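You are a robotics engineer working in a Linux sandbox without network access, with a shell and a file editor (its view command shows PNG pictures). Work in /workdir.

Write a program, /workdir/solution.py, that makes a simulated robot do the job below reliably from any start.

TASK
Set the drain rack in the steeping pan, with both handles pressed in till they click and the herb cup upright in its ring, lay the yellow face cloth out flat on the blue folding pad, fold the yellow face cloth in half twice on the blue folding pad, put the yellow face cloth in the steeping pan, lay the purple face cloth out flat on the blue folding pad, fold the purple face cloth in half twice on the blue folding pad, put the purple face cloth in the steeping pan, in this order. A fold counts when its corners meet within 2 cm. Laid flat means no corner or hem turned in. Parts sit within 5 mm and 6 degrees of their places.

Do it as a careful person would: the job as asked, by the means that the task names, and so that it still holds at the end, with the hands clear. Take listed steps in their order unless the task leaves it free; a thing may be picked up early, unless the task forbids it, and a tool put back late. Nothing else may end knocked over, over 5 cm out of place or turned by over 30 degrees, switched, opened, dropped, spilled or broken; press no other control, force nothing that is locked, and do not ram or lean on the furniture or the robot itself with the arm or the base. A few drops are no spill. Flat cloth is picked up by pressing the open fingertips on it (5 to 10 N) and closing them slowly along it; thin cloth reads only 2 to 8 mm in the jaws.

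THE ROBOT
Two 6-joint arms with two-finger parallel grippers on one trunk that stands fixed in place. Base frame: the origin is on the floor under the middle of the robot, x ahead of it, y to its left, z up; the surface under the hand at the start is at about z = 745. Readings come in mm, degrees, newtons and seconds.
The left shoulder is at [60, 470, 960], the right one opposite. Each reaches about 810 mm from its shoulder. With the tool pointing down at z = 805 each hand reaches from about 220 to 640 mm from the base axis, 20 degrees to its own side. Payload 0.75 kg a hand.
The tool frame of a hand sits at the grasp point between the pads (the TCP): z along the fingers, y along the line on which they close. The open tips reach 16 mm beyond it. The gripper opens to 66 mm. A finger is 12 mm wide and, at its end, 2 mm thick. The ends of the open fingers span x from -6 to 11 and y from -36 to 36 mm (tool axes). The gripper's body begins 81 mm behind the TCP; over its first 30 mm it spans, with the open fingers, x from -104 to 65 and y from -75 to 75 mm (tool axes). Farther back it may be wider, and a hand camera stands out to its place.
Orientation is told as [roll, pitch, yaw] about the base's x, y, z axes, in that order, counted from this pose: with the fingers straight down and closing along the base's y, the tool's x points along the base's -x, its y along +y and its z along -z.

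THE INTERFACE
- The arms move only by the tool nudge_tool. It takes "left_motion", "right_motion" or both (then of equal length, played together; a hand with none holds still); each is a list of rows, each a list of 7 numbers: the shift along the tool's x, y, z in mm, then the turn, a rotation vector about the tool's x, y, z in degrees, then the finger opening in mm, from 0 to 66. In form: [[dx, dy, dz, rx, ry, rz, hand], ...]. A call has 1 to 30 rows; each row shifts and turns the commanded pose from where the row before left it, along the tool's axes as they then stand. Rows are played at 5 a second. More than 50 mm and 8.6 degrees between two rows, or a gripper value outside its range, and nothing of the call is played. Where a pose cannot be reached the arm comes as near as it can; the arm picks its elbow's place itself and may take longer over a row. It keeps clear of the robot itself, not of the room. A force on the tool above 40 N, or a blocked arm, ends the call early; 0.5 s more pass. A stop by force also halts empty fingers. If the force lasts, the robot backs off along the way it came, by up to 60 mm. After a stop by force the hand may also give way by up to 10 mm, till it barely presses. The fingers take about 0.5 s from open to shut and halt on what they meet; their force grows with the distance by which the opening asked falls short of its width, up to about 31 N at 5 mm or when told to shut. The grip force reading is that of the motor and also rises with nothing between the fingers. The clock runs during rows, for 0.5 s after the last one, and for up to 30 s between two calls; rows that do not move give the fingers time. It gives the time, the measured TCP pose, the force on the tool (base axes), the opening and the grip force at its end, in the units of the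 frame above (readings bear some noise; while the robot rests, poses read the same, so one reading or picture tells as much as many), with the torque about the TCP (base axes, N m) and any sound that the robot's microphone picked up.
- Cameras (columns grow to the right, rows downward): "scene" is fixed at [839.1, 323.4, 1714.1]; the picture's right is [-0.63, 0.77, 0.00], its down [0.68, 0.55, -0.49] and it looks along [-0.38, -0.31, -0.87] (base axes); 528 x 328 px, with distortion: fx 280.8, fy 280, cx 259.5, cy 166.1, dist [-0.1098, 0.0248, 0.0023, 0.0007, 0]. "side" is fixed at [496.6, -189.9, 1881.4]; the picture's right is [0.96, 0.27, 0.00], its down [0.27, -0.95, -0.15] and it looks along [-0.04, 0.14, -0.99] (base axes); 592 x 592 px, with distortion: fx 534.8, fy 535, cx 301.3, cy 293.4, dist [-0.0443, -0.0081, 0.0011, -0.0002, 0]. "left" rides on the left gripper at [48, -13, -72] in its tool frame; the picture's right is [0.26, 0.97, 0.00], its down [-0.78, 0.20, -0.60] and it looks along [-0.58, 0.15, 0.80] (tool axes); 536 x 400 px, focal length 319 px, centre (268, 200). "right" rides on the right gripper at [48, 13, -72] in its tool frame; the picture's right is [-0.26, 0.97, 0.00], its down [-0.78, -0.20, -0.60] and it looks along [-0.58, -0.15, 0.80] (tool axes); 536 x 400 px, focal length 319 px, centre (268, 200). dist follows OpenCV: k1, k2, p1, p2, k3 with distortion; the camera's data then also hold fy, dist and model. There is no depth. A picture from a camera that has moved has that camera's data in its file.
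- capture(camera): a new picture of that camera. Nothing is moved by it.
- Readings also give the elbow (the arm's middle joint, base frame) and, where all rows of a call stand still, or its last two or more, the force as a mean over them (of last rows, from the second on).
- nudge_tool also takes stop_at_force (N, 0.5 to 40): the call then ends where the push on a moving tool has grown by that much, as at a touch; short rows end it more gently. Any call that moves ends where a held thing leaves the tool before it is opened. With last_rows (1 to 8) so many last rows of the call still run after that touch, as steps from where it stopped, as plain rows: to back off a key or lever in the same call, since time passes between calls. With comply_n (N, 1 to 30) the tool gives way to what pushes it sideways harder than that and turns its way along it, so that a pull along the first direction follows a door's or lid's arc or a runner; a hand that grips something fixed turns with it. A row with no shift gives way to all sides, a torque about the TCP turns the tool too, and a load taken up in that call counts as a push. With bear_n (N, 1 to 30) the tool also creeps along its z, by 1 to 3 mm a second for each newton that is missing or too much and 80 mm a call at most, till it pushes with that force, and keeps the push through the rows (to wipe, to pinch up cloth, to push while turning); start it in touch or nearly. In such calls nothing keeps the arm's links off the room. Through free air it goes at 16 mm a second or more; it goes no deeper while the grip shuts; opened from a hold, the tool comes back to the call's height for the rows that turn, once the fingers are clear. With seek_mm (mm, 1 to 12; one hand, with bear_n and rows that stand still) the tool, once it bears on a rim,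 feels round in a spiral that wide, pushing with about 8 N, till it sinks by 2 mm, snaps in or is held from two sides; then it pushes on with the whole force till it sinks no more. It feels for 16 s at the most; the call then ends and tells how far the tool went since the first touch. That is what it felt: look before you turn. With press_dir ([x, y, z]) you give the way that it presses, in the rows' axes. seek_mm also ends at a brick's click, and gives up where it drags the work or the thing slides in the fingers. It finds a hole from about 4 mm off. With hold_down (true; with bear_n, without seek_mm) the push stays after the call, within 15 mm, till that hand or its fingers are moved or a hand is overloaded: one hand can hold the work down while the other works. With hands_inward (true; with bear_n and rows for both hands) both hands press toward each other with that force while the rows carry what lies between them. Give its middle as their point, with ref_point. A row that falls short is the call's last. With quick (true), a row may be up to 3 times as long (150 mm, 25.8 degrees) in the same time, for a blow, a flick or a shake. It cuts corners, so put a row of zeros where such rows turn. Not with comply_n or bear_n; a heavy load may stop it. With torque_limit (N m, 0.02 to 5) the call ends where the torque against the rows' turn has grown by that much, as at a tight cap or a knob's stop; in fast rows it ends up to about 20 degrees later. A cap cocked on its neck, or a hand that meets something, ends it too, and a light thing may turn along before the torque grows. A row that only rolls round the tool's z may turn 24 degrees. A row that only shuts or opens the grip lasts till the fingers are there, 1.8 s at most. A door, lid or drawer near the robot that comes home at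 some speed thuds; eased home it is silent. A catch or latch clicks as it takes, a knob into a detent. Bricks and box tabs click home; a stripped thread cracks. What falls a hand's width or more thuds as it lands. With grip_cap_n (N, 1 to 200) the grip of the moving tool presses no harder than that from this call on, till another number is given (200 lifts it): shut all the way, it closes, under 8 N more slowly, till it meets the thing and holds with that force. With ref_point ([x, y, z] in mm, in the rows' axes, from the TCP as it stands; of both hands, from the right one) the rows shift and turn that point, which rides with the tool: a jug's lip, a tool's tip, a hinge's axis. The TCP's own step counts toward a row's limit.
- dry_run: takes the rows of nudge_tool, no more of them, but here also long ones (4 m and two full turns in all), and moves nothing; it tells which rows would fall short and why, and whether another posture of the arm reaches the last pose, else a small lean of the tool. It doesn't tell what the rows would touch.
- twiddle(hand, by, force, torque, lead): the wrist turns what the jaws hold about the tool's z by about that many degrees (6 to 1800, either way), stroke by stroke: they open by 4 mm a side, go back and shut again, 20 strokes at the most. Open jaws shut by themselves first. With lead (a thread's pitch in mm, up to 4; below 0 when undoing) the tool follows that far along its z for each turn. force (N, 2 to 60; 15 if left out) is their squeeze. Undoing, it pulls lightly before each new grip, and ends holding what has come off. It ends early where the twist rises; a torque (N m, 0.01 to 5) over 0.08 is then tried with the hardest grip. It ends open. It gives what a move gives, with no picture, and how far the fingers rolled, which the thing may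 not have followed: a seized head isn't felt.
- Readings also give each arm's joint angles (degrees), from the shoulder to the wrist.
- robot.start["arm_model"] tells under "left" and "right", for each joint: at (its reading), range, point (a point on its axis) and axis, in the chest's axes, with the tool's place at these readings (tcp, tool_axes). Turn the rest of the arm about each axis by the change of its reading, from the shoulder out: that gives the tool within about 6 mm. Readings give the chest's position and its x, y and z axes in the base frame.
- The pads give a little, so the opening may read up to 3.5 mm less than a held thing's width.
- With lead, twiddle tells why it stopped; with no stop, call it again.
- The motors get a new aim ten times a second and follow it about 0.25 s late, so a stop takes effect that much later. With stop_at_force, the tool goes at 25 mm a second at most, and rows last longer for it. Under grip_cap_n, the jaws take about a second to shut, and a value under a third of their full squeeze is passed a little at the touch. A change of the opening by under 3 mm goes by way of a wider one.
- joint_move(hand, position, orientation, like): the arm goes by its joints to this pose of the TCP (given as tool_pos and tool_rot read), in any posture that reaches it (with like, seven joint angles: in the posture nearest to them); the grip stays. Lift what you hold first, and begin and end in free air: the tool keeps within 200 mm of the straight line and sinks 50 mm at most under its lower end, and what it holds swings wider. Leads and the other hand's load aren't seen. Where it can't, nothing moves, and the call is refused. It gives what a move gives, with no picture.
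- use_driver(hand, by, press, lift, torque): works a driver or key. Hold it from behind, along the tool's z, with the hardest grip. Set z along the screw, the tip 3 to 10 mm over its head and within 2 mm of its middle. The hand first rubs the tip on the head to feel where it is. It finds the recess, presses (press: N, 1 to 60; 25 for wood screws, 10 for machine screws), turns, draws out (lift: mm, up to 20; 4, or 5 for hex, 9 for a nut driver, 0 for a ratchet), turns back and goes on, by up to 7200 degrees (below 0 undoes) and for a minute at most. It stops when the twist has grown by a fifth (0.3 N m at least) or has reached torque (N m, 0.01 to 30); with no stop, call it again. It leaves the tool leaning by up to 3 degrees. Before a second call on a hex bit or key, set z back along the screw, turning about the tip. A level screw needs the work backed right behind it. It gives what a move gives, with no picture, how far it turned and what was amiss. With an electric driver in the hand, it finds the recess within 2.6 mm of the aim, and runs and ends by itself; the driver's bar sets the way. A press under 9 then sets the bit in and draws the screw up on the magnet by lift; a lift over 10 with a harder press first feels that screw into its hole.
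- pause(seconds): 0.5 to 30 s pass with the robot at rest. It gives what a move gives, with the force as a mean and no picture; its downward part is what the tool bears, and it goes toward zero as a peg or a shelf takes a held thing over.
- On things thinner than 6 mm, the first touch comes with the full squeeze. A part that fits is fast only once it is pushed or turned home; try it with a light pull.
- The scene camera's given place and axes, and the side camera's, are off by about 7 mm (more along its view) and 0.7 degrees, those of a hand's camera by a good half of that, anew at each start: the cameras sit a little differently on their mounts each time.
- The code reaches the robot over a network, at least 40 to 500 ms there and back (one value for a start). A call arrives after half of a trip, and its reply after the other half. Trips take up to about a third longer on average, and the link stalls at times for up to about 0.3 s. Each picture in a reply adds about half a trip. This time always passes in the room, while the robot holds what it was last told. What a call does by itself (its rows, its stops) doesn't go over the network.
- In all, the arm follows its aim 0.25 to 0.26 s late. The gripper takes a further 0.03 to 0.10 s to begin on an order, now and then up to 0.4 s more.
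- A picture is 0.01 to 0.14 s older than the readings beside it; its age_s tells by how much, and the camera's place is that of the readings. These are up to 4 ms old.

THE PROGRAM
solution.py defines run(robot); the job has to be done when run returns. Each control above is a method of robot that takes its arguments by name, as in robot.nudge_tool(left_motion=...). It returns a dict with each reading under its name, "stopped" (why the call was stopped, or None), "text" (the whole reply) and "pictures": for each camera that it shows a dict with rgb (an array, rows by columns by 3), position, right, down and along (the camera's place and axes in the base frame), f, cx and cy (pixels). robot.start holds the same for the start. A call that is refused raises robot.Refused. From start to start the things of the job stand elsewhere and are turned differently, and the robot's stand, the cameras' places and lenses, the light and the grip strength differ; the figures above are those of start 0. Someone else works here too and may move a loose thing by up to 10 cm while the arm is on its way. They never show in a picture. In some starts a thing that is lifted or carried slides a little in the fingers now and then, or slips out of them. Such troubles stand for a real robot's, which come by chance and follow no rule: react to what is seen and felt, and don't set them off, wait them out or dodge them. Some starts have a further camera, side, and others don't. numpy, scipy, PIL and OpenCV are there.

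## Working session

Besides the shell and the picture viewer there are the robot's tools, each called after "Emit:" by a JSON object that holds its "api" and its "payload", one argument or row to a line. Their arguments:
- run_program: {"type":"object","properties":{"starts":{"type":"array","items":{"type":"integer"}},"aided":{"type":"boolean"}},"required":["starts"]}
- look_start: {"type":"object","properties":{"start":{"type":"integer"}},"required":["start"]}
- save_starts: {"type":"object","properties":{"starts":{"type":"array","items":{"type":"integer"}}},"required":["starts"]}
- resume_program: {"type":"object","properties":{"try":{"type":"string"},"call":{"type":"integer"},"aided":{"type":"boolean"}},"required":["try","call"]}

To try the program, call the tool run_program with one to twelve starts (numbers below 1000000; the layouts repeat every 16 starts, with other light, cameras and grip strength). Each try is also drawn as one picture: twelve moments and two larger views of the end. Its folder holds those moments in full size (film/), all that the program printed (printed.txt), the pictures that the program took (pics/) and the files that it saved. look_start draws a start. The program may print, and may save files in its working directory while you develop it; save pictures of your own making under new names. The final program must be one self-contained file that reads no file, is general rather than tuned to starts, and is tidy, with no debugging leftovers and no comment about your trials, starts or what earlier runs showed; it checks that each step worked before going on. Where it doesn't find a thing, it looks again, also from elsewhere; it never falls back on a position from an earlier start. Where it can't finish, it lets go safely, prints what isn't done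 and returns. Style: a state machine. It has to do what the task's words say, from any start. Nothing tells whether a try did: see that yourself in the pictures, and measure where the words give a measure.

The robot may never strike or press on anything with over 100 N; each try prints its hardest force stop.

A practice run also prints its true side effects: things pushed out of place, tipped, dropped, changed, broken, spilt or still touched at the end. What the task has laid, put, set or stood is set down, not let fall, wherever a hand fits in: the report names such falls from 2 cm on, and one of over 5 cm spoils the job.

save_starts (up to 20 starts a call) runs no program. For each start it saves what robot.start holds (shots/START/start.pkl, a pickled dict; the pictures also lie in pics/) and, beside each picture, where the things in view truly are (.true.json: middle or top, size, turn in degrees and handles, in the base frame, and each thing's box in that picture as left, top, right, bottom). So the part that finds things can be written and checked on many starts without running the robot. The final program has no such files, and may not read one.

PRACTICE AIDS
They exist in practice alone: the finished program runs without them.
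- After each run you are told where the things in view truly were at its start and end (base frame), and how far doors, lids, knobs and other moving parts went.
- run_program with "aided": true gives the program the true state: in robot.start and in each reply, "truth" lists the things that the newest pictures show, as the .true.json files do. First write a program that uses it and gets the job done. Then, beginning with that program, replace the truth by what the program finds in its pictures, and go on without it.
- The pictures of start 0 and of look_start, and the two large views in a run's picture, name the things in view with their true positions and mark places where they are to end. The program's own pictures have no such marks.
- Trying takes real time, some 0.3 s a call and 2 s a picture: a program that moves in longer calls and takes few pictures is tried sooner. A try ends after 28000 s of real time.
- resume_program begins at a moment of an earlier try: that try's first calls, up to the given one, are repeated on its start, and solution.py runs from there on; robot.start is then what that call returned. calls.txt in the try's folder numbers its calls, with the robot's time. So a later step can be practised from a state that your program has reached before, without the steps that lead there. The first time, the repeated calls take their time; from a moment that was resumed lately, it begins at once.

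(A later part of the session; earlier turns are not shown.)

```bash
cd /workdir && sed -n 268,410p src/75_cloth.py
```

```text
    def recover(self):
        """After a setback: lower whatever is still held, and let go."""
        held = {hand: level(hand.tips, PAD_Z + 25) for hand in self.body.hands if holds(hand)}
        ways = {hand: [holding(hand, point, bearing(point - hand.shoulder))] for hand, point in held.items() if hand.tips[2] > point[2] + 15}
        if ways:
            self.body.travel(ways, speed=120, free=False)
        low = {hand: STRAIGHT_UP for hand in self.body.hands if hand.tips[2] < PAD_Z + 120 or hand.asked < 20}
        if low:
            self.let_go(low)
        self.place = np.mean(list(held.values()), 0) if ways else self.place

    # ---- laying it out

    def hang(self):
        """Let the cloth hang from one corner and trail it out over the pad, away from the pan."""
        body, options = self.body, []
        for corner in self.patch.corners:
            far = norm(corner.point - self.patch.middle)
            for hand in body.hands:
                plans = self.pinches(hand, corner, lambda azimuth: 0.15 * abs(abs(wrap(azimuth + 90 - bearing(corner.outward), 180)) - 45))
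                if plans:
                    keen = 60 * corner.neatness + 0.3 * far - 0.2 * corner.angle - 0.3 * plans[0].cost + self.dice.uniform(0, 15 * self.misses)
                    if self.layered:
                        keen -= corner.point[0] + corner.point[1]
                    elif self.hung:
                        keen += 0.2 * norm(corner.point - self.dropped)
                    options.append((keen + 100 * hand.sign, len(options), plans[0]))
        if not options:
            raise Setback(f"the {self.colour} cloth is out of reach")
        plan = max(options)[2]
        hand, other = plan.hand, body.other(plan.hand)
        self.pinch(plan)
        azimuth = -hand.sign * (15, 85)[self.hangs % 2]
        top = vec(self.pad.p[0] - 40, hand.sign * 20, PAD_Z + 420)
        self.hangs += 1
        self.carry({hand: [hand.pose.shifted(UP * 80), holding(hand, level(hand.tips, PAD_Z + 330), azimuth, 35), holding(hand, top, azimuth, 45)]},
                   speed=220, spin=38)
        body.go(other, other.viewpoint(top - UP * 250, 480, 38), speed=220, spin=38, opening=OPEN)
        self.hung = self.measure(hand, other)
        start = vec(top[0], self.pad.p[1] - 95, PAD_Z + self.hung + 20)
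        end = vec(top[0], start[1] + self.hung + 70 if hand is body.left else 130, PAD_Z + 14)
        body.go(other, parked(other), speed=220, spin=38)
        self.carry({hand: [holding(hand, start, azimuth, 30), holding(hand, end + (0, -30, 12), azimuth, 20), holding(hand, end, azimuth, 20)]},
                   speed=150)
        self.let_go({hand: self.exit_for(plan, azimuth, vec(0, 1, 0))})
        self.place, self.dropped = end - (0, self.hung / 2, 0), end

    def measure(self, hand, other):
        return float(np.clip(hanging_length(self.body.look(other), self.colour, hand.tips), 120, 390))

    @staticmethod
    def exit_for(plan, azimuth, way):
        """A long tab that points backward, when the hand draws the cloth along a way, is stroked out."""
        backward = turn(UP * (azimuth - plan.azimuth)) @ plan.inward @ way > 0.7
        return (28 * way, 1) if backward and not plan.over_hem else STRAIGHT_UP

    def choose_pair(self):
        """The two pinches that are most likely to be at the ends of one hem."""
        patch, options = self.patch, []
        for left, right in itertools.permutations(patch.corners, 2):
            length, slant = norm(left.point - right.point), abs(wrap(bearing(left.point - right.point) - 90))
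            if 0.72 * SIDE < length < 1.2 * SIDE and slant < 105:
                score = left.neatness + right.neatness + math.exp(-((length - SIDE) / 35) ** 2) + math.exp(-(patch.stray(left, right) / 30) ** 2)
                farther = np.cross(left.point - right.point, patch.middle - left.point)[2] > 0
                score += 0.4 * (farther != self.layered) + slant / (120 if self.idle == 2 and patch.area > 0.8 * SIDE ** 2 else -160)
                options.append((score + self.dice.uniform(0, 0.4 * self.misses), len(options), left, right))
        for score, _, left, right in sorted(options, reverse=True)[:5]:
            pair = self.pinch_pair(left, right) if score > 0.7 else None
            if pair:
                return pair
        return None

    def spread(self, pair):
        """Lift the cloth by two corners, and draw it onto the pad from the far side."""
        line = pair[0].corner.point - pair[1].corner.point
        width = (pair[0].anchor - pair[1].anchor) @ unit(line) + np.clip(SIDE - norm(line), 0, 20) + 2
        middle = self.pad.p[1] + np.clip(15 - self.pad.p[1], 0 if self.patch.area > 0.7 * SIDE ** 2 else 20, 25)
        hem = np.clip(300, self.pad.p[0] - PAD_HALF[0] + 16, self.pad.p[0] - PAD_HALF[0] + 30)
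        drop = SIDE - np.mean([plan.tab for plan in pair])
        self.pinch(*pair)
        self.hung = 0.0
        lifts, draws, exits = {}, {}, {}
        for plan in pair:
            hand, azimuth = plan.hand, -plan.hand.sign * 90
            exits[hand] = self.exit_for(plan, azimuth, vec(-1, 0, 0))
            end = vec(hem + np.clip(plan.tab, FLAP, 40), middle + hand.sign * width / 2, PAD_Z + 13)
            lifts[hand] = [hand.pose.shifted(UP * 50), holding(hand, vec(440, end[1], PAD_Z + drop + 70), azimuth, 35),
                           holding(hand, vec(hem + SIDE + 55, end[1], PAD_Z + drop + 25), azimuth, 35)]
            draws[hand] = [holding(hand, end + step, azimuth, 20) for step in ((30, 0, 16), (0, 0, 0))]
        self.carry(lifts, speed=190, spin=36)
        self.carry(draws, speed=130)
        self.let_go(exits)
        self.place = vec(hem + SIDE / 2, middle, PAD_Z)

    def on_pad(self):
        return np.all(np.abs(self.pad.inverse().apply(self.patch.rim)[:, :2]) < PAD_HALF + 3)

    def laid_out(self):
        """True if the cloth lies flat on the pad, and square enough to the robot for folding."""
        if not (self.patch.lies_flat() and self.on_pad()):
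            return False
        _, far_right, far_left, _ = self.patch.quad()
        return abs(wrap(bearing(far_left.point - far_right.point) - 90)) < 12

    def start_over(self):
        """Have the folds undone, by taking up the uppermost layer alone."""
        self.layered, self.best, self.idle = True, 0.0, 0

    def work_open(self):
        """One more move toward a flat cloth: a spread while spreads make headway, else a hang."""
        share = self.patch.area / SIDE ** 2
        if not self.misses:
            self.idle = 0 if share > self.best + (0.04 if share < 0.8 else 0.01) else self.idle + 1
            self.best = max(self.best, share)
        ready = self.hung > 1.08 * SIDE or (share > 0.44 and self.idle < 3 + 2 * (share > 0.8) and (self.hangs or self.layered or share > 0.6))
        pair = self.choose_pair() if ready and self.misses < 4 else None
        if pair:
            self.spread(pair)
        else:
            self.best = 0.0
            self.hang()

    # ---- folding it

    def set_down(self, ways, exits):
        self.carry(ways, speed=90, spin=30, free=False)
        self.body.settle({hand: way[-1] for hand, way in ways.items()}, 1.5, 2)
        self.let_go(exits)

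    def hem_pinch(self, hand, corner, along, inward):
        """A pinch over a straight hem beside its corner, as square to the hem as reach allows."""
        plans = []
        for skew, roll in itertools.product(range(0, 41, 5), (12.0, 5.0)):
            way = math.cos(math.radians(skew)) * inward + math.sin(math.radians(skew)) * along
            gap, span = 6 + 0.1 * skew, 44 + 0.6 * max(skew - 25, 0)
            plan = Pinch(hand, level(corner, PAD_Z) + (16 - 0.2 * skew) * along - gap * way, way, span, roll, 5.5)
            plan.cost += 0.6 * skew - 2 * roll
            plan.skew, plan.roll = skew, roll
            plans.append(plan)
        best = min(filter(self.allows, plans), key=lambda plan: plan.cost, default=None)
        if best is None:
            raise Setback("the far corners are out of reach")
        return best
```

```bash
cd /workdir && cat src/80_job.py src/72_weave.py; diff src_028/75_cloth.py src/75_cloth.py | grep -c '^[<>]'
```

```text
# ---------------------------------------------------------------- the job

class State(enum.Enum):
    """The name of the method that does a step, and how often it may be taken for the rack or for one cloth."""

    CALIBRATE = "calibrate", 4
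    SURVEY = "survey", 12
    FIT_HANDLE = "fit_handle", 9
    SET_RACK = "set_rack", 6
    FIT_CUP = "fit_cup", 8
    FIND_PAD = "find_pad", 5
    LAY_OUT = "lay_out", 90
    FOLD_ONCE = "fold_once", 12
    EVEN_HEM = "even_hem", 50
    FOLD_TWICE = "fold_twice", 14
    EVEN_CORNERS = "even_corners", 40
    STOW = "stow", 8
    CHECK_CLOTH = "check_cloth", 12
    CHECK_RACK = "check_rack", 2
    DONE = "done", 0


ASSEMBLING = (State.SURVEY, State.FIT_HANDLE, State.SET_RACK, State.FIT_CUP)
AFTER_SETBACK = {State.FOLD_ONCE: State.LAY_OUT, State.FOLD_TWICE: State.EVEN_HEM, State.STOW: State.EVEN_CORNERS}
ELSEWHERE = (vec(0, 0), vec(30, 45), vec(-25, -45), vec(50, -20))


class Job:
    """The state machine: each step checks the one before it, and names the next."""

    def __init__(self, robot):
        self.body, self.refused = Body(robot), robot.Refused
        self.assembly, self.laundry, self.pad = None, None, None
        self.colours, self.visits, self.strokes = ["yellow", "purple"], collections.Counter(), 0

    def run(self):
        state = State.CALIBRATE
        while self.visits[state] < state.value[1]:
            self.visits[state] += 1
            try:
                state = self.step(state)
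            except self.refused as refusal:
                print(f"{state.name}: {refusal}")
        self.park()
        for item in self.undone():
            print("Not done:", item)

    def step(self, state):
        try:
            return getattr(self, state.value[0])()
        except Setback as setback:
            print(f"{state.name}: {setback}")
            return self.recover(state)

    def recover(self, state):
        if state in ASSEMBLING:
            self.assembly.let_go()
            return State.SURVEY
        if self.laundry is not None:
            self.laundry.recover()
        return AFTER_SETBACK.get(state, state)

    def park(self):
        self.body.travel({hand: [hand.pose.shifted(UP * max(900 - hand.pose.p[2], 0)), parked(hand)] for hand in self.body.hands},
                         speed=200, spin=36, opening=OPEN)

    def undone(self):
        assembly = self.assembly
        parts = (("pressing in both handles", assembly and all(assembly.seated)), ("setting the rack in the pan", assembly and assembly.in_pan),
                 ("standing the herb cup in its ring", assembly and assembly.cup_in))
        return [name for name, done in parts if not done] + [f"folding the {colour} cloth and putting it in the pan" for colour in self.colours]

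    def elsewhere(self, state):
        return level(ELSEWHERE[(self.visits[state] - 1) % len(ELSEWHERE)], 0)

    def pad_place(self):
        """The pad's middle as a fixed camera shows it, or else as the hands' cameras do."""
        for source in (*self.body.fixed, *self.body.hands):
            place = rough_pad(self.body.look(source))
            if place is not None:
                return place
        raise Setback("the folding pad was not seen")

    # ---- the rack

    def calibrate(self):
        """Learn where the hands truly are, from views of the rack's holes."""
        body, sights = self.body, []
        for hand in body.hands:
            body.reset(hand, parked(hand))
        rack = Pose(self.pad_place() + 2 * self.elsewhere(State.CALIBRATE), np.eye(3))
        for hand in (body.right, body.left):
            seen, rack = gather_sights(body, hand, rack)
            body.go(hand, parked(hand), speed=200, spin=36)
            if len(seen) < 4:
                raise Setback("the rack was not seen from enough sides")
            sights += seen
        if not calibrate(body.hands, sights):
            raise Setback("the views of the rack do not agree")
        self.assembly = Assembly(body, sights[-1][1].pose @ sights[-1][2])
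        for _, picture, _ in sights:
            self.assembly.see_rack(picture)
        return State.SURVEY

    def next_part(self):
        assembly = self.assembly
        if any(assembly.seated) and not assembly.in_pan:
            return State.SET_RACK
        if not all(assembly.seated):
            return State.FIT_HANDLE
        return State.FIND_PAD if assembly.cup_in else State.FIT_CUP

    def survey(self):
        self.assembly.survey(self.elsewhere(State.SURVEY)[:2])
        return self.next_part()

    def fit_handle(self):
        self.assembly.fit_handle()
        return self.next_part()

    def set_rack(self):
        self.assembly.set_rack()
        return self.next_part()

    def fit_cup(self):
        self.assembly.fit_cup()
        return self.next_part()

    # ---- the cloths

    def find_pad(self):
        body = self.body
        for hand in body.hands:
            body.reset(hand, parked(hand))
        place = self.pad_place() + self.elsewhere(State.FIND_PAD)
        body.travel({hand: [hand.viewpoint(place, 520, 12)] for hand in body.hands}, speed=220, spin=38, opening=OPEN)
        self.pad = find_pad([body.look(hand) for hand in body.hands])
        if self.pad is None:
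            raise Setback("the pad's outline did not show whole")
        return self.next_cloth()

    def next_cloth(self):
        if not self.colours:
            return State.CHECK_RACK
        rack, below = self.assembly.rack, 0 if self.laundry is None else 4 * LAYER
        shelf = Pose(level(rack.p, PAD_Z + PLATE_Z + below), rack.R)
        self.laundry = Laundry(self.body, self.pad, self.colours[0], shelf, self.assembly.posts())
        self.visits.clear()
        return State.LAY_OUT

    def start_over(self, why):
        print(f"The {self.laundry.colour} cloth is opened again: {why}")
        self.laundry.start_over()
        return State.LAY_OUT

    def lay_out(self):
        self.laundry.inspect()
        if self.laundry.laid_out():
            return State.FOLD_ONCE
        self.laundry.work_open()
        return State.LAY_OUT

    def fold_once(self):
        self.laundry.fold_once()
        self.strokes = 0
        return State.EVEN_HEM

    def even_hem(self):
        self.laundry.inspect(350)
        gaps = self.laundry.first_gaps()
        if gaps is None or np.abs(gaps).max() > 45:
            return self.start_over("the first fold failed")
        if np.abs(gaps - HEM_SHIFT).max() < min(5 + self.strokes, 8) and np.linalg.norm(gaps, axis=1).max() < 18:
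            return State.FOLD_TWICE
        if self.strokes == 5:
            return self.start_over("the corners of the first fold do not meet")
        self.strokes += 1
        self.laundry.even_hem(gaps - HEM_SHIFT)
        return State.EVEN_HEM

    def fold_twice(self):
        self.laundry.fold_twice()
        self.strokes = 0
        return State.EVEN_CORNERS

    def even_corners(self):
        self.laundry.inspect(350)
        gap = self.laundry.second_gap()
        shift, hoped = self.laundry.best_stroke()
        if 14 < gap < 45 and hoped < gap - 2 and self.strokes < 3:
            self.strokes += 1
            self.laundry.even_corners(shift)
            return State.EVEN_CORNERS
        if gap > min(16.5 + 0.5 * self.visits[State.FOLD_TWICE], 19):
            return self.start_over("the corners of the second fold do not meet")
        return State.STOW

    def stow(self):
        self.laundry.stow()
        return State.CHECK_CLOTH

    def check_cloth(self):
        self.laundry.inspect(400)
        if not self.laundry.lies_in_pan():
            return self.start_over("it does not lie folded in the pan")
        self.colours.pop(0)
        return self.next_cloth()

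    def check_rack(self):
        self.park()
        self.assembly.check()
        return State.DONE


def run(robot):
    Job(robot).run()


# ---------------------------------------------------------------- finding a corner again by the cloth's pattern

SWATCH, SEARCH = 24, 40


def outline_corner(picture, colour, guess, axes):
    """Where one picture shows the outline's corner, near a guess and at its height; the axes run along its hems."""
    field, across, along = colour_field(picture, colour), np.arange(-36, 36.0, 0.5), np.arange(8, 33.0, 3)
    for _ in range(3):
        for hem, inward in (axes, axes[::-1]):
            values = sample(field, picture.project(guess + along[:, None, None] * hem + across[:, None] * inward))
            first = np.argmax(ndimage.minimum_filter1d(np.nan_to_num(values), 5, origin=-2) > 0, 1)
            seen = (first > 4) & (values[np.arange(len(along)), first - 4] < 0)
            if seen.sum() < 5:
                return None
            slope = np.clip(np.polyfit(along[seen], across[first[seen]], 1)[0], -0.1, 0.1)
            guess = guess + inward * np.median(across[first[seen]] - slope * along[seen])
    return guess


def pattern(picture, cloth, middle, axes, half):
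    """The cloth's mottle on a level grid of millimetres; zero where the picture shows something else."""
    steps = np.arange(-half, half + 1.0)
    pixels = picture.project(middle + np.dstack(np.meshgrid(steps, steps)) @ axes)
    shown = cv2.erode((sample(cloth, pixels) > 0.3).astype(np.uint8), disc(4)).astype(np.float32)
    bright = np.log(np.nan_to_num(sample(picture.rgb, pixels)).sum(-1) + 8).astype(np.float32)
    fine, coarse = (cv2.GaussianBlur(bright * shown, (0, 0), blur) / (cv2.GaussianBlur(shown, (0, 0), blur) + 1e-4)
                    for blur in (1.0, 4.0))
    mottle = (fine - coarse) * shown
    return np.tanh(mottle / (3 * np.abs(mottle).sum() / (shown.sum() + 1) + 1e-4)).astype(np.float32)


class Swatch:
    """The pattern beside one corner of a flat cloth. It shows on both faces; axes run along the corner's two hems."""

    def __init__(self, pictures, colour, corner, axes):
        self.colour, self.patterns = colour, []
        self.INSET = vec(SWATCH + 4, SWATCH + 4)
        for picture in pictures:
            seen = outline_corner(picture, colour, corner, axes)
            if seen is not None:
                around = pattern(picture, colour_field(picture, colour), seen + self.INSET @ axes, axes, SWATCH + 10)
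                self.patterns.append(around[10:-10, 10:-10])

    def find(self, pictures, guess, axes):
        """Where the corner lies now, near a guess and at its height; None if the pattern does not show there."""
        matches, middle = [(0, None)], guess + self.INSET @ axes
        for picture in pictures:
            cloth = colour_field(picture, self.colour)
            for angle in range(-12, 13, 2):
                turned = axes @ turn(UP * angle).T
                around = pattern(picture, cloth, middle, turned, SWATCH + SEARCH)
                for known in self.patterns:
                    _, score, _, at = cv2.minMaxLoc(cv2.matchTemplate(around, known, cv2.TM_CCORR_NORMED))
                    matches.append((score, middle + (vec(*at) - SEARCH - self.INSET) @ turned))
        self.score, corner = max(matches, key=lambda match: match[0])
        return corner if self.score > 0.31 else None
155
```

```bash
cd /workdir && cat exp/hook.py exp/ch.py exp/c11.py; cat ex.sh
```

```text
import pickle, time, json, os, sys
_LOG=open('dev.log','w',buffering=1)
def say(*a):
    _LOG.write(' '.join(str(np.round(x,1).tolist() if isinstance(x,(np.ndarray,float,np.floating)) else x) for x in a)+'\n')
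class Spy:
    def __init__(self,robot):
        self._r=robot; self.start=robot.start; self.Refused=robot.Refused; self.n=0; self.last=robot.start; self.t0=time.time()
    def __getattr__(self,name):
        def f(**kw):
            r=getattr(self._r,name)(**kw); self.n+=1
            if 'clock' in r: self.last=r
            self.truth=r.get('truth',getattr(self,'truth',None))
            extra=[l for l in r['text'].split('\n') if l!=r.get('stopped') and not l.startswith(('left_','right_','chest','clock','right joints','left joints','taken','stops so far'))]
            if extra or r.get('stopped'): say('   #',self.n,name,r.get('clock'),r.get('stopped'),extra)
            return r
        return f
_look=Body.look; _np=[0]
def _look2(self,source,tag=''):
    p=_look(self,source); _np[0]+=1; p.n=self.robot.n
    os.makedirs('P',exist_ok=True)
    d=dict(rgb=cv2.imencode('.png',p.rgb)[1],p=p.pose.p,R=p.pose.R,K=p.K,dist=p.dist,cam=source if isinstance(source,str) else source.side,tag=tag or getattr(self,'tag',''),truth=self.robot.truth,balls=p.balls,
           hands={h.side:dict(p=h.pose.p,R=h.pose.R,rp=h.reading.p,rR=h.reading.R,opening=h.opening,errors=h.errors,mp=h.mount.p,mR=h.mount.R) for h in self.hands},clock=self.robot.last['clock'],real=time.time()-self.robot.t0)
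    pickle.dump(d,open('P/%04d.pkl'%self.robot.n,'wb'))
    return p
Body.look=_look2
def things(b,name): return [t for t in (b.robot.truth or b.robot.start['truth']) if t['name']==name]
def show(b,h,tag=''):
    say(f'[{b.robot.n}] t={b.robot.last["clock"]} real={time.time()-b.robot.t0:.0f}',tag,h.side,'pos',h.pose.p,'err',h.pose.p-h.goal.p,'F',h.force,'open',h.opening,'ff',b.robot.last[h.side+'_finger_force'])
def full_calib(b):
    for h in b.hands: b.reset(h,parked(h))
    rack=Pose(rough_pad(b.look('scene')),np.eye(3)); S=[]
    for h in (b.right,b.left):
        s,rack=gather_sights(b,h,rack); S+=s; b.go(h,parked(h),speed=200,spin=36)
    t=time.time(); ok=calibrate(b.hands,S); rack=S[-1][1].pose@S[-1][2]; say('calib',ok,len(S),time.time()-t,rack.p,rotvec(rack.R))
    rel=np.array([[ring_relief(p,p.pose@r),ring_relief(p,p.pose@r@HALF_TURN)] for _,p,r in S]); say((rel*100).round().T)
    for h in b.hands: say(h.errors)
    b.sights=S
    return rack if np.nanmedian(rel[:,0])>np.nanmedian(rel[:,1]) else rack@HALF_TURN
def cloth(b,k):
    return sorted(things(b,'face cloth'),key=lambda t:t['centre'][0])[k]
def tip_pose(point,R): return Pose(point-R@TIP_MIDDLE,R)
def brief(b,names=('drain rack','lifting handle','herb cup','steeping pan')):
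    say('   T',' | '.join(f"{t['name'][:6]} {[int(x) for x in t['centre']]} y{t['yaw']:.0f} t{t['tilt']}" for t in (b.robot.truth or []) if t['name'] in names))
def traced(cls,*names):
    for n in names:
        def mk(f,n):
            def g(self,*a,**k):
                b=getattr(self,'body',self); old=getattr(b,'tag',''); b.tag=n; say(f'> {n} [{b.robot.n}] t={b.robot.last["clock"]} real={time.time()-b.robot.t0:.0f}')
                try: return f(self,*a,**k)
                except Setback as e: say('SETBACK',n,e); raise
                finally: b.tag=old
            return g
        setattr(cls,n,mk(getattr(cls,n),n))
def logged(name,fmt=lambda r:r):
    f=globals()[name]
    def g(*a,**k):
        r=f(*a,**k); x=fmt(r); say('   ',name,*(x if isinstance(x,tuple) else (x,))); return r
    globals()[name]=g
def assemble(b,rack):
    A=Assembly(b,rack)
    for _,p,r in b.sights: A.see_rack(p)
    fresh=False; bad=0
    for k in range(10):
        try:
            if not fresh: A.survey(); fresh=True; say(*A.knobs,A.cup,A.pan.p)
            if not any(A.seated): A.fit_handle()
            elif not A.in_pan: A.set_rack(); say('rack',A.rack.p,rotvec(A.rack.R),'pan',A.pan.p,rotvec(A.pan.R))
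            elif not all(A.seated): A.fit_handle()
            else: A.fit_cup(); break
        except Setback as e:
            fresh=False; A.let_go(); bad+=1
            if bad>2: break
    return A
def start_no(): return int(os.getcwd().split('start')[-1])
def tcloth(b,k,cam=None):
    """truth of yellow (0) / purple (1)"""
    if cam: b.look(cam,'truth')
    T=things(b,'face cloth')
    if not hasattr(b,'home'): b.home=[np.array(t['centre']) for t in b.robot.start['truth'] if t['name']=='face cloth']
    if len(T)==2:
        b.home=[np.array(t['centre']) for t in T]; return T[k]
    T=[t for t in T if norm(np.array(t['centre'])-b.home[1-k])>3]
    return T[0] if T else None
def tsay(b,k,cam=None,tag=''):
    t=tcloth(b,k,cam)
    if t is None: say('  C none'); return None
    c=np.array(t['own_corners'])
    say('  C',tag,c.astype(int).tolist(),'sides',np.linalg.norm(c-np.roll(c,-1,0),axis=1).astype(int).tolist(),'open',str(t['lies_open']),'top',t['top_z'])
    return c

def resumed(robot,run):
    """Body for a resumed try: calibration from the earlier run's last picture"""
    import glob
    n=start_no(); s=pickle.load(open(f'/workdir/shots/{n}/start.pkl','rb'))
    now=robot.start; spy=Spy(robot); spy.start=dict(s,truth=pickle.load(open(sorted(glob.glob(f'/workdir/runs/{run}_start{n}/P/*.pkl'))[0],'rb'))['truth'])
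    b=Body(spy); spy.last=now
    e=pickle.load(open(sorted(glob.glob(f'/workdir/runs/{run}_start{n}/P/*.pkl'))[-1],'rb'))
    r=robot.pause(seconds=0.5); spy.last=r
    for h in b.hands:
        h.errors=e['hands'][h.side]['errors']; h.take(r); h.command=h.reading; h.asked=OPEN if h.opening>20 else 0; h.goal=h.pose
    return b

def gap(b):
    A,B=b.left.balls(),b.right.balls()
    return float((np.linalg.norm(A[:,None,:3]-B[None,:,:3],axis=2)-A[:,None,3]-B[None,:,3]).min())
def quiet_assembly(robot):
    traced(Assembly,'survey','fit_handle','set_rack','fit_cup')
    f=Part.in_hand
    def g(self,P,held):
        r=f(self,P,held)
        if r is not held: d=held.inverse()@r; say('   slid',d.p,rotvec(d.R))
        return r
    Part.in_hand=g
    b=Body(Spy(robot)); rack=full_calib(b); A=assemble(b,rack); A.view(A.pan.p); brief(b)
    for h in b.hands: b.reset(h,parked(h))
    say('ASSEMBLED',b.robot.n)
    return b,A
import traceback
K={'yellow':0,'purple':1}
REC=[{}]
def rec(**k):
    REC[-1].update(k); pickle.dump(REC,open('rec.pkl','wb'))
def truth(W,tag,cam=None):
    b=W.body
    if cam: b.look(cam,tag)
    c=tsay(b,K[W.colour],None,tag); rec(**{tag:c,tag+'_n':b.robot.n}); return c
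traced(Laundry,'hang','spread','fold_once','fold_twice','stow','recover','pull_free','stroke')
traced(Assembly,'survey','fit_handle','set_rack','fit_cup')
_ih=Part.in_hand
def _ih2(self,P,held):
    r=_ih(self,P,held)
    if r is not held: d=held.inverse()@r; say('   slid',d.p,rotvec(d.R))
    return r
Part.in_hand=_ih2
_lr=locate_rack
def locate_rack(picture,height,expected=None,trust=5.0):
    r=_lr(picture,height,expected,trust)
    if r is not None and expected is not None and racks_apart(r,expected).max()>6: say('   rack off',picture.n,racks_apart(r,expected),trust)
    return r
_pinch=Laundry.pinch
def pinch2(self,*plans):
    b=self.body; self.pressed={}
    try: _pinch(self,*plans)
    finally:
        for p in plans:
            h=p.hand
            if h in self.pressed:
                say('  P',h.side[0],*(('corner',p.corner.point[:2].astype(int),int(p.corner.angle),'neat',int(10*p.corner.neatness),'hem',int(p.over_hem),'rel',int(wrap(p.azimuth+90-bearing(p.corner.outward),180)),'tab',int(p.tab)) if isinstance(p,CornerPinch) else ('scoop','skew',getattr(p,'skew',0),'roll',getattr(p,'roll',0))),'spot',p.spot[:2],'az',int(p.azimuth),'span',int(p.span),'lean',p.lean,'off',self.pressed[h][0],'F',self.pressed[h][1].round(),'shut',self.shut_at[h]-p.spot,'jaw',h.opening)
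                if b.tag in('fold_once','fold_twice','stow'): rec(**{b.tag+'_P'+h.side[0]:dict(adv=p.advance,skew=getattr(p,'skew',0),roll=getattr(p,'roll',0),shut=self.shut_at[h],spot=p.spot,jaw=h.opening,F=self.pressed[h][1],off=self.pressed[h][0])})
        if b.tag=='stow': truth(self,b.tag+'_pinched',plans[0].hand)
Laundry.pinch=pinch2
_lg=Laundry.let_go
def lg2(self,hands,*a):
    b=self.body
    if b.tag in('fold_once','fold_twice','stow','spread'):
        for h in hands:
            tilt=int(np.degrees(np.arccos(-h.pose.R[2,2])))
            say('  E',h.side[0],h.tips,'err',h.pose.p-h.goal.p,'F',h.force.round(),'way',int(norm(hands[h][0])),'tilt',tilt,h.opening)
            if b.tag!='spread': rec(**{b.tag+'_E'+h.side[0]:dict(tips=h.tips,err=h.pose.p-h.goal.p,tilt=tilt,jaw=h.opening)})
        if b.tag in('stow','fold_twice'): truth(self,b.tag+'_held',h)
    _lg(self,hands,*a)
Laundry.let_go=lg2
_find=Swatch.find
def find2(self,P,g,ax):
    r=_find(self,P,g,ax); say('  SW',round(self.score,2),r) if self.score<.4 else 0; REC[-1].setdefault('sw',[]).append((self.score,r,g))
    return r
Swatch.find=find2
CUR=[None]
_insp=Laundry.inspect
def insp2(W,*a):
    CUR[0]=W; b=W.body; p=_insp(W,*a); q=p.quad()
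    say(f'I [{b.robot.n}]',b.tag or '-','area',int(100*p.area/SIDE**2),'flat',p.lies_flat(),'unseen',len(p.unseen),q and [c.point[:2].astype(int).tolist() for c in q],q and [int(10*c.neatness) for c in q]); tsay(b,K[W.colour])
    t=tcloth(b,K[W.colour]); W.true=t and np.array(t['own_corners'])
    REC[-1].setdefault('looks',[]).append(dict(state=b.state,n=[x.n for x in W.pictures.values()],true=W.true,quad=q and np.array([c.point for c in q]),area=p.area/SIDE**2,t=t)); rec()
    return p
Laundry.inspect=insp2
_step=Job.step
def step2(J,state):
    b=J.body; b.state=b.tag=state.name
    if state is State.FOLD_ONCE:
        W=J.laundry; last=REC[-1]['looks'][-1]; c=W.true
        if c is not None:
            far=np.argsort(-c[:,0])[:2]; near=np.argsort(c[:,0])[:2]
            W.ix=[near[np.argmin(c[near,1])],far[np.argmin(c[far,1])],far[np.argmax(c[far,1])],near[np.argmax(c[near,1])]]
            W.off=np.append(np.median((c[W.ix]-last['quad'])[:,:2],0),0)
        REC.append(dict(colour=W.colour,start=start_no(),pad=W.pad.p,ix=getattr(W,'ix',None),off=getattr(W,'off',None),looks=[last],moves=J.visits[State.LAY_OUT],shelf=W.shelf.p,v=variant(W))); say('== cloth',W.colour,REC[-1]['v'])
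    if state is State.FIND_PAD: brief(b); say('ASSEMBLED',b.robot.n)
    if state in(State.STOW,State.CHECK_CLOTH): rec(**{'other_'+state.name:np.array((tcloth(b,1-K[J.laundry.colour],b.fixed[-1]) or {}).get('own_corners',0))})
    if time.time()-b.robot.t0>LIMIT: say('TIME UP'); return State.DONE
    try: r=_step(J,state)
    except Exception: say(traceback.format_exc()[-600:]); r=J.recover(state)
    if r is not state: say('STATE',r.name,b.robot.n)
    return r
Job.step=step2
LIMIT=2400
def variant(W): return {}
def print(*a): say('PRINT',*a)
def run(robot):
    J=Job(Spy(robot)); J.run(); J.body.look(J.body.fixed[-1],'end'); brief(J.body); say('END',J.body.robot.last['clock'])
SN=start_no() if 'start' in os.getcwd() else 0
DICE=np.random.default_rng(SN)
pick=lambda c:c[DICE.integers(len(c))]
Laundry.cap=(200,12)[SN%2]
def variant(W):
    v=dict(st_roll=pick((16,21,26)),st_still=pick((.4,.4,1)),f_first=pick((0,1))); v['st_lay']=v['st_roll']
    v['cap']=W.cap; W.__dict__.update(v); return v
def tc(W):
    t=tcloth(W.body,K[W.colour])
    return None if t is None or getattr(W,'ix',None) is None else np.array(t['own_corners'])[W.ix]-W.off
def note(W,kind,**k):
    c=tc(W); REC[-1].setdefault('ev',[]).append(dict(kind=kind,n=W.body.robot.n,true=c,est=W.corners.copy(),axes=W.axes,**k)); rec()
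    if c is not None and kind!='low': say('  N',kind,'err',(W.corners-c)[:,:2].round().astype(int),'true',(c-c[0])[1:,:2].round().astype(int),'wide',int(widest(c)),int(widest(W.corners)))
def after(name,f):
    g=getattr(Laundry,name)
    def h(W,*a):
        r=g(W,*a); f(W,r,*a); return r
    setattr(Laundry,name,h)
after('learn_corners',lambda W,r:note(W,'flat',skews={h.side:s for h,s in W.skews.items()}))
after('first_gaps',lambda W,r:note(W,'hem',r=r))
after('second_gap',lambda W,r:note(W,'stack',r=r,outline=getattr(W,'outline',None),breadth=W.breadth(W.patch)))
after('from_beside',lambda W,r,c:note(W,'low',seen={h.side:x for h,x in r.items()},skews={h.side:s for h,s in W.skews.items()},tag=W.body.tag,guess={h.side:x[0].copy() for h,x in c.items()}))
after('place_lower',lambda W,r,*a:note(W,'mid') if W.body.tag=='fold_twice' else 0)
_stroke=Laundry.stroke
def stroke2(W,S,layers):
    v=dict(k_press=3,k_inset=vec(32,32)) if layers==2 else dict(k_press=3.5,k_inset=vec(70,30))
    W.__dict__.update(v); W.stroked={}
    try: _stroke(W,S,layers)
    finally:
        for h,L in W.stroked.items(): say('  K',h.side[0],v,'want',S[h][2][:2],'z',L[0][0][2]-PAD_Z,*[x for p,F in L for x in((p-L[0][0]).round(),F.round())])
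        REC[-1].setdefault('ev',[]).append(dict(kind='stroke',layers=layers,v=v,**{h.side[0]:dict(want=S[h][2],path=L) for h,L in W.stroked.items()})); rec()
Laundry.stroke=stroke2
def scooped(W,plan):
    h=W.body.right; W.body.look(h,'lifted'); note(W,'scoop',shut=W.shut_at[h],jaw=h.opening,adv=plan.advance,spot=plan.spot,inward=plan.inward,v=(W.st_roll,W.st_press,W.st_short,W.st_still),tips=h.tips)
after('scoop',scooped)
after('lies_in_pan',lambda W,r:(note(W,'pan0',ok=r),say('  PAN',r)))
_cc=Job.check_cloth; FORCED=[]
def check_cloth(J):
    W=J.laundry
    if W.colour=='purple' or (SN%4==0 and not FORCED):
        W.inspect(400); ok=W.lies_in_pan(); FORCED.append(W.colour)
        if W.colour=='purple':
            J.park(); A=J.assembly; A.check(); say('CHECK',A.cup_in,A.seated,'t',J.body.robot.last['clock'],int(time.time()-J.body.robot.t0)); J.body.look(J.body.fixed[-1]); brief(J.body); J.visits.clear()
        return J.start_over('forced' if ok else 'not in pan')
    return _cc(J)
Job.check_cloth=check_cloth
LIMIT=3300
#!/bin/bash
cat src/[1-8]*.py exp/hook.py "$@" > solution.py; python3 -m py_compile solution.py; date
```

```bash
cd /workdir && sed -n '/def from_above/,$p' src_028/75_cloth.py | sed -n '1,175p'
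```

```text
    def from_above(self, corners):
        """Pictures taken straight over corners, each given with the ways inward from it."""
        R = tilted(0, -13)
        self.body.travel({hand: [Pose(corner + 10 * axes.sum(0) + UP * 200 - R @ hand.mount.p, R)]
                          for hand, (corner, axes) in corners.items()}, speed=220, spin=38, opening=OPEN)
        return {hand: self.body.look(hand) for hand in corners}

    def ends(self):
        """For each end of the first fold: the hand there, its upper and its lower corner, and the ways inward."""
        return (self.body.left, 2, 3, self.axes * [[1], [-1]]), (self.body.right, 1, 0, self.axes)

    def learn_corners(self):
        """Note where the corners of the flat cloth lie, and the pattern beside them."""
        body, flat = self.body, np.array([corner.point for corner in self.patch.quad()])
        leftward = unit(flat[3] + flat[2] - flat[0] - flat[1])
        self.corners, self.axes = flat, np.array([np.cross(leftward, UP), leftward])
        pictures = list(self.pictures.values())
        near = self.from_above({hand: (flat[lower], axes) for hand, _, lower, axes in self.ends()})
        body.travel({hand: [hand.viewpoint(flat[upper] + 30 * (axes[1] - axes[0]), 270, 10)]
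                     for hand, upper, _, axes in self.ends()}, speed=220, spin=38)
        pictures += [*near.values(), *map(body.look, body.hands)]
        self.swatches = {k: Swatch(pictures, self.colour, flat[k], np.array([unit(flat[j] - flat[k]) for j in (k ^ 1, 3 - k)]))
                         for k in (1, 2, 3)}
        for hand, _, lower, axes in self.ends():
            seen = outline_corner(near[hand], self.colour, flat[lower], axes)
            if seen is not None and norm(seen - flat[lower]) < 10:
                self.corners[lower] = seen

    def fold_once(self):
        """Lay the far hem on the near one, a little toward the right: the second fold takes that up again."""
        self.learn_corners()
        flat, (away, leftward) = self.corners, self.axes
        plans = [self.hem_pinch(hand, flat[upper], axes[1], -away) for hand, upper, _, axes in self.ends()]
        self.pinch(*plans)
        ways, aside = {}, (flat[0] + flat[3] - flat[1] - flat[2]) @ leftward / 2 + HEM_SHIFT[1]
        for plan, (hand, _, lower, axes) in zip(plans, self.ends()):
            shut = self.shut_at[hand]
            end = shut + away * ((flat[lower] - shut) @ away + FOLD_FLAP + 5) + leftward * (aside + hand.sign)
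            points = turnover(shut, level(end, PAD_Z + 21), 60)
            azimuths = bearing(axes[1]) + wrap(plan.azimuth - bearing(axes[1])) * vec(1, 0.6, 0.2, 0, 0, 0)
            ways[hand] = [holding(hand, point, azimuth, 20) for point, azimuth in zip(points, azimuths)]
        self.set_down(ways, {hand: STRAIGHT_UP for hand in ways})
        self.place = (flat[0] + flat[3]) / 2 + away * SIDE / 4

    k_press, k_inset, k_open, cap = 3.0, vec(32, 32), 18.0, 200

    def stroke(self, strokes, layers):
        """Slide the upper cloth under the lightly pressed fingertips. A stroke is a corner, the ways inward from it, and a shift."""
        body, poses = self.body, {}
        for hand, (corner, axes, _) in strokes.items():
            point = level(corner + self.k_inset @ axes, PAD_Z + layers * LAYER)
            poses[hand] = holding(hand, point, bearing(point - hand.shoulder), 0)
        ways = {hand: [poses[hand].shifted(UP * rise) for rise in (70, 14)] if hand in poses else [parked(hand)] for hand in body.hands}
        body.travel(ways, speed=190, spin=38, opening=self.k_open)
        self.bear_down(poses, dict.fromkeys(poses, self.k_press))
        self.stroked = {hand: [(hand.tips, hand.force)] for hand in poses}
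        ends = {hand: hand.pose.shifted(shift + 2 * unit(shift)) for hand, (*_, shift) in strokes.items()}
        aims = {hand: end.shifted(self.k_press * pressing_way(hand, end)) for hand, end in ends.items()}
        for _ in range(3):
            if not aims or body.travel({hand: [aim] for hand, aim in aims.items()}, speed=30, free=False, ease=False):
                break
            [self.stroked[hand].append((hand.tips, hand.force)) for hand in aims]
            lacks = {hand: level(ends[hand].p - hand.pose.p, 0) for hand in aims}
            aims = {hand: aims[hand].shifted(lack) for hand, lack in lacks.items() if norm(lack) > 2.5}
        body.travel({hand: [hand.pose.shifted(UP * rise) for rise in (12, 60)] for hand in poses}, speed=80, free=False, ease=False)

    def see_pair(self, pictures, upper, lower, axes):
        """Place an upper corner by its pattern, and the one under it by the outline, or where that is hidden, as it lay before."""
        gaps, cost = np.arange(-50.0, 51)[:, None], 0
        for picture in pictures:
            found = self.swatches[upper].find([picture], self.corners[upper], axes)
            if found is None:
                continue
            self.corners[upper], outline = found, outline_corner(picture, self.colour, found, axes)
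            if outline is not None:
                hidden = axes @ (picture.pose.p - found) * (found[2] - CLOTH_Z) / (picture.pose.p[2] - CLOTH_Z)
                cost += np.log1p(((axes @ (found - outline) - np.maximum(gaps - hidden, 0)) / 4) ** 2)
        cost += np.log1p(((axes @ (self.corners[upper] - self.corners[lower]) - gaps) / 4) ** 2)
        self.corners[lower] = level(self.corners[upper] - gaps[cost.argmin(0), 0] @ axes, CLOTH_Z)

    def first_gaps(self):
        """How far the left and the right upper corner lie off the lower ones, away and leftward; None if they do not show."""
        for _, upper, lower, axes in self.ends():
            found = self.swatches[upper].find(self.pictures.values(), level(self.corners[lower], CLOTH_Z + 11), axes)
            if found is None:
                return None
            self.corners[upper] = found
        above = self.from_above({hand: (self.corners[upper], axes) for hand, upper, _, axes in self.ends()})
        for hand, *pair in self.ends():
            self.see_pair([self.pictures.get(hand, above[hand]), above[hand]], *pair)
        return np.array([self.axes @ (self.corners[upper] - self.corners[lower]) for _, upper, lower, _ in self.ends()])

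    def even_hem(self, errors):
        """Stroke the upper corners of the first fold back by their errors."""
        self.stroke({hand: (self.corners[upper], axes, -error @ self.axes)
                     for (hand, upper, _, axes), error in zip(self.ends(), errors)}, 2)

    def edge_point(self, a, b, share):
        """The point of the outline at a share of the way from one corner to the next, and the way inward from there."""
        along = unit(b.point - a.point)
        inward, point = np.cross(UP, along), a.point + share * (b.point - a.point)
        offsets = self.patch.rim - point
        beside = (np.abs(offsets @ along) < 8) & (np.abs(offsets @ inward) < 40)
        return level(point + inward * (offsets[beside] @ inward).min(initial=20), PAD_Z), inward

    f_span, f_roll, f_press, f_advance = 54.0, 32.0, 5.0, 0.0

    def fold_twice(self):
        """Draw the strip to where the left hand reaches all of it, and lay its left end on the right one."""
        body, hand, quad = self.body, self.body.left, self.patch.quad()
        point, inward = self.edge_point(quad[2], quad[3], 0.55)
        plan = Pinch(hand, point - 4 * inward, inward, self.f_span, self.f_roll, self.f_press, self.f_advance)
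        self.pinch(plan)
        if hand.opening < 2.9:
            raise Setback("the pinch caught one layer only")
        corners, shut, (away, leftward) = self.corners, self.shut_at[hand], self.axes
        beside = away @ (shut - corners[3])
        inner = self.axes @ (corners[2] - corners[3]) * (1, -1) - (0, SECOND_BEND)
        draw = leftward * np.clip(-85 - corners[1][1], 0, 130)
        self.carry({hand: [at_tips(shut + draw + UP * 24, plan.pose.R)]}, speed=70, free=False)
        corners += draw
        picture = self.from_above({body.right: (corners[1], self.axes)})[body.right]
        found = self.swatches[1].find([picture], corners[1], self.axes)
        if found is not None:
            corners[:2] += found - corners[1]
            self.see_pair([picture], 1, 0, self.axes)
        body.go(body.right, parked(body.right), speed=220, spin=38)
        corners[0] -= leftward * self.f_creep
        corners[3] = level(corners[:2].mean(0) - inner / 2 @ self.axes, CLOTH_Z + 3 * LAYER)
        corners[2] = corners[3] + inner @ self.axes
        end = level(corners[3] + away * (beside - 2) + leftward * self.f_flap, PAD_Z + 32)
        poses = []
        for point in turnover(shut + draw, end, 55):
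            options = [laying(point, bearing(away), -leftward, -roll, 20) for roll in range(10, 57, 2)]
            poses.append(next((pose for pose in options if hand.stretch(pose) < LONGEST - 12), options[-1]))
        self.set_down({hand: poses}, {hand: (-leftward, 1)})
        self.place, self.shares = corners[1] + (away + leftward) * SIDE / 4, AFTER_FOLD

    f_creep, f_flap = 5.0, 11.0

    def second_gap(self):
        """The greatest distance between the four corners. The hidden ones follow the top one by shares, and fill the outline."""
        hand, corners, axes = self.body.right, self.corners, self.axes
        top = self.swatches[3].find(self.pictures.values(), corners[3], axes)
        if top is None:
            return math.inf
        picture = self.from_above({hand: (top - 6 * axes.sum(0), axes)})[hand]
        found = self.swatches[3].find([picture], top, axes)
        corners += self.shares[:, None] * ((top if found is None else found) - corners[3])
        outline = outline_corner(picture, self.colour, corners[3] - UP * LAYER, axes)
        if outline is not None:
            for axis in axes:
                inside = (corners - outline) @ axis
                shifts = np.maximum(-inside[:3], 0)
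                shifts[inside[:3].argmin()] -= max(inside.min() - 2, 0)
                corners[:3] += shifts[:, None] * axis
        return widest(corners)

    def best_stroke(self):
        """The shift of the top corner that brings all four closest together, and their greatest distance then."""
        shifts = [vec(x, y) @ self.axes for x in range(-16, 17, 2) for y in range(-20, 21, 2)]
        gaps = [widest(self.corners + AFTER_STROKE[:, None] * shift) for shift in shifts]
        best = np.argmin(gaps + 0.1 * np.linalg.norm(shifts, axis=1))
        return shifts[best], gaps[best]

    def even_corners(self, shift):
        self.shares = AFTER_STROKE
        self.stroke({self.body.right: (self.corners[3], self.axes, shift)}, 4)

    # ---- putting it in the pan

    st_roll, st_press, st_short, st_high, st_still, st_lay = 24.0, 3.5, 8.0, 20.0, 0.0, 24.0

    def scoop(self):
        """Slide a finger under all four hems of the open end, and lift that end."""
```

```bash
cd /workdir; grep -n "\.play(\|row_to" src/*.py | cut -c1-170; grep -h "out of reach\|can't take" runs/02[789]_start*/dev.log | cut -c1-330 | sed 's/[0-9]\+\(\.[0-9]*\)\?/N/g' | sort | uniq -c | sort -rn | head -12
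```

```text
src/25_body.py:88:    def row_to(self, command, opening):
src/25_body.py:180:        rows = {hand: [hand.row_to(command, hand.asked if opening is None else opening)
src/25_body.py:182:        stopped = self.play(rows, **options)
src/25_body.py:210:        return self.play({hand: [hand.row_to(hand.command, width) for width in np.linspace(hand.asked, opening, count + 1)[1:]]
src/75_cloth.py:234:            if not body.play({hand: [hand.row_to(hand.command.shifted(-0.1 * UP), width) for width in np.multiply(steps, hand.asked)] for hand in aims
src/75_cloth.py:263:            rows[hand] = [hand.row_to(command, each) for command, each in zip(commands, [*widths, *[width] * 6])]
src/75_cloth.py:264:        if self.body.play(rows):
    122    # N nudge_tool N None ["left hand out of reach, approached as far as the arm can: row N (row N: the arm would meet the robot's body; short by N mm and N degrees)", "right hand out of reach, approached as far as the arm can: row N (row N: the arm would meet the robot's body; short by N mm and N degrees)"]
     95    # N nudge_tool N None ["right hand out of reach, approached as far as the arm can: row N (row N: the arm would meet the robot's body; short by N mm and N degrees)"]
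     87    # N nudge_tool N None ["left hand out of reach, approached as far as the arm can: row N (row N: the arm would meet the robot's body; short by N mm and N degrees)"]
     32    # N nudge_tool N None ['left hand out of reach, approached as far as the arm can: row N (row N: joint N at its end (N is at the shoulder); short by N mm and N degrees)']
     31    # N nudge_tool N None ['right hand out of reach, approached as far as the arm can: row N (row N: joint N at its end (N is at the shoulder); short by N mm and N degrees)']
     14    # N nudge_tool N None ['left hand out of reach, approached as far as the arm can: row N (row N: the arm is stretched; short by N mm and N degrees)']
     10    # N nudge_tool N None ["left hand out of reach, approached as far as the arm can: row N (row N: the arm can't take that pose from this posture; short by N mm and N degrees)"]
      8    # N nudge_tool N None ['right hand out of reach, approached as far as the arm can: row N (row N: the arm is stretched; short by N mm and N degrees)']
      3    # N nudge_tool N None ['right hand out of reach, approached as far as the arm can: row N (row N: the arm would meet the other arm; short by N mm and N degrees)']
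      3    # N nudge_tool N None ["right hand out of reach, approached as far as the arm can: row N (row N: the arm can't take that pose from this posture; short by N mm and N degrees)"]
      2    # N nudge_tool N None ['right hand out of reach, approached as far as the arm can: row N (row N: joint N, N at its end (N is at the shoulder); short by N mm and N degrees)']
      1    # N nudge_tool N None ['left hand out of reach, approached as far as the arm can: row N (row N: the arm would meet the other arm; short by N mm and N degrees)']
```

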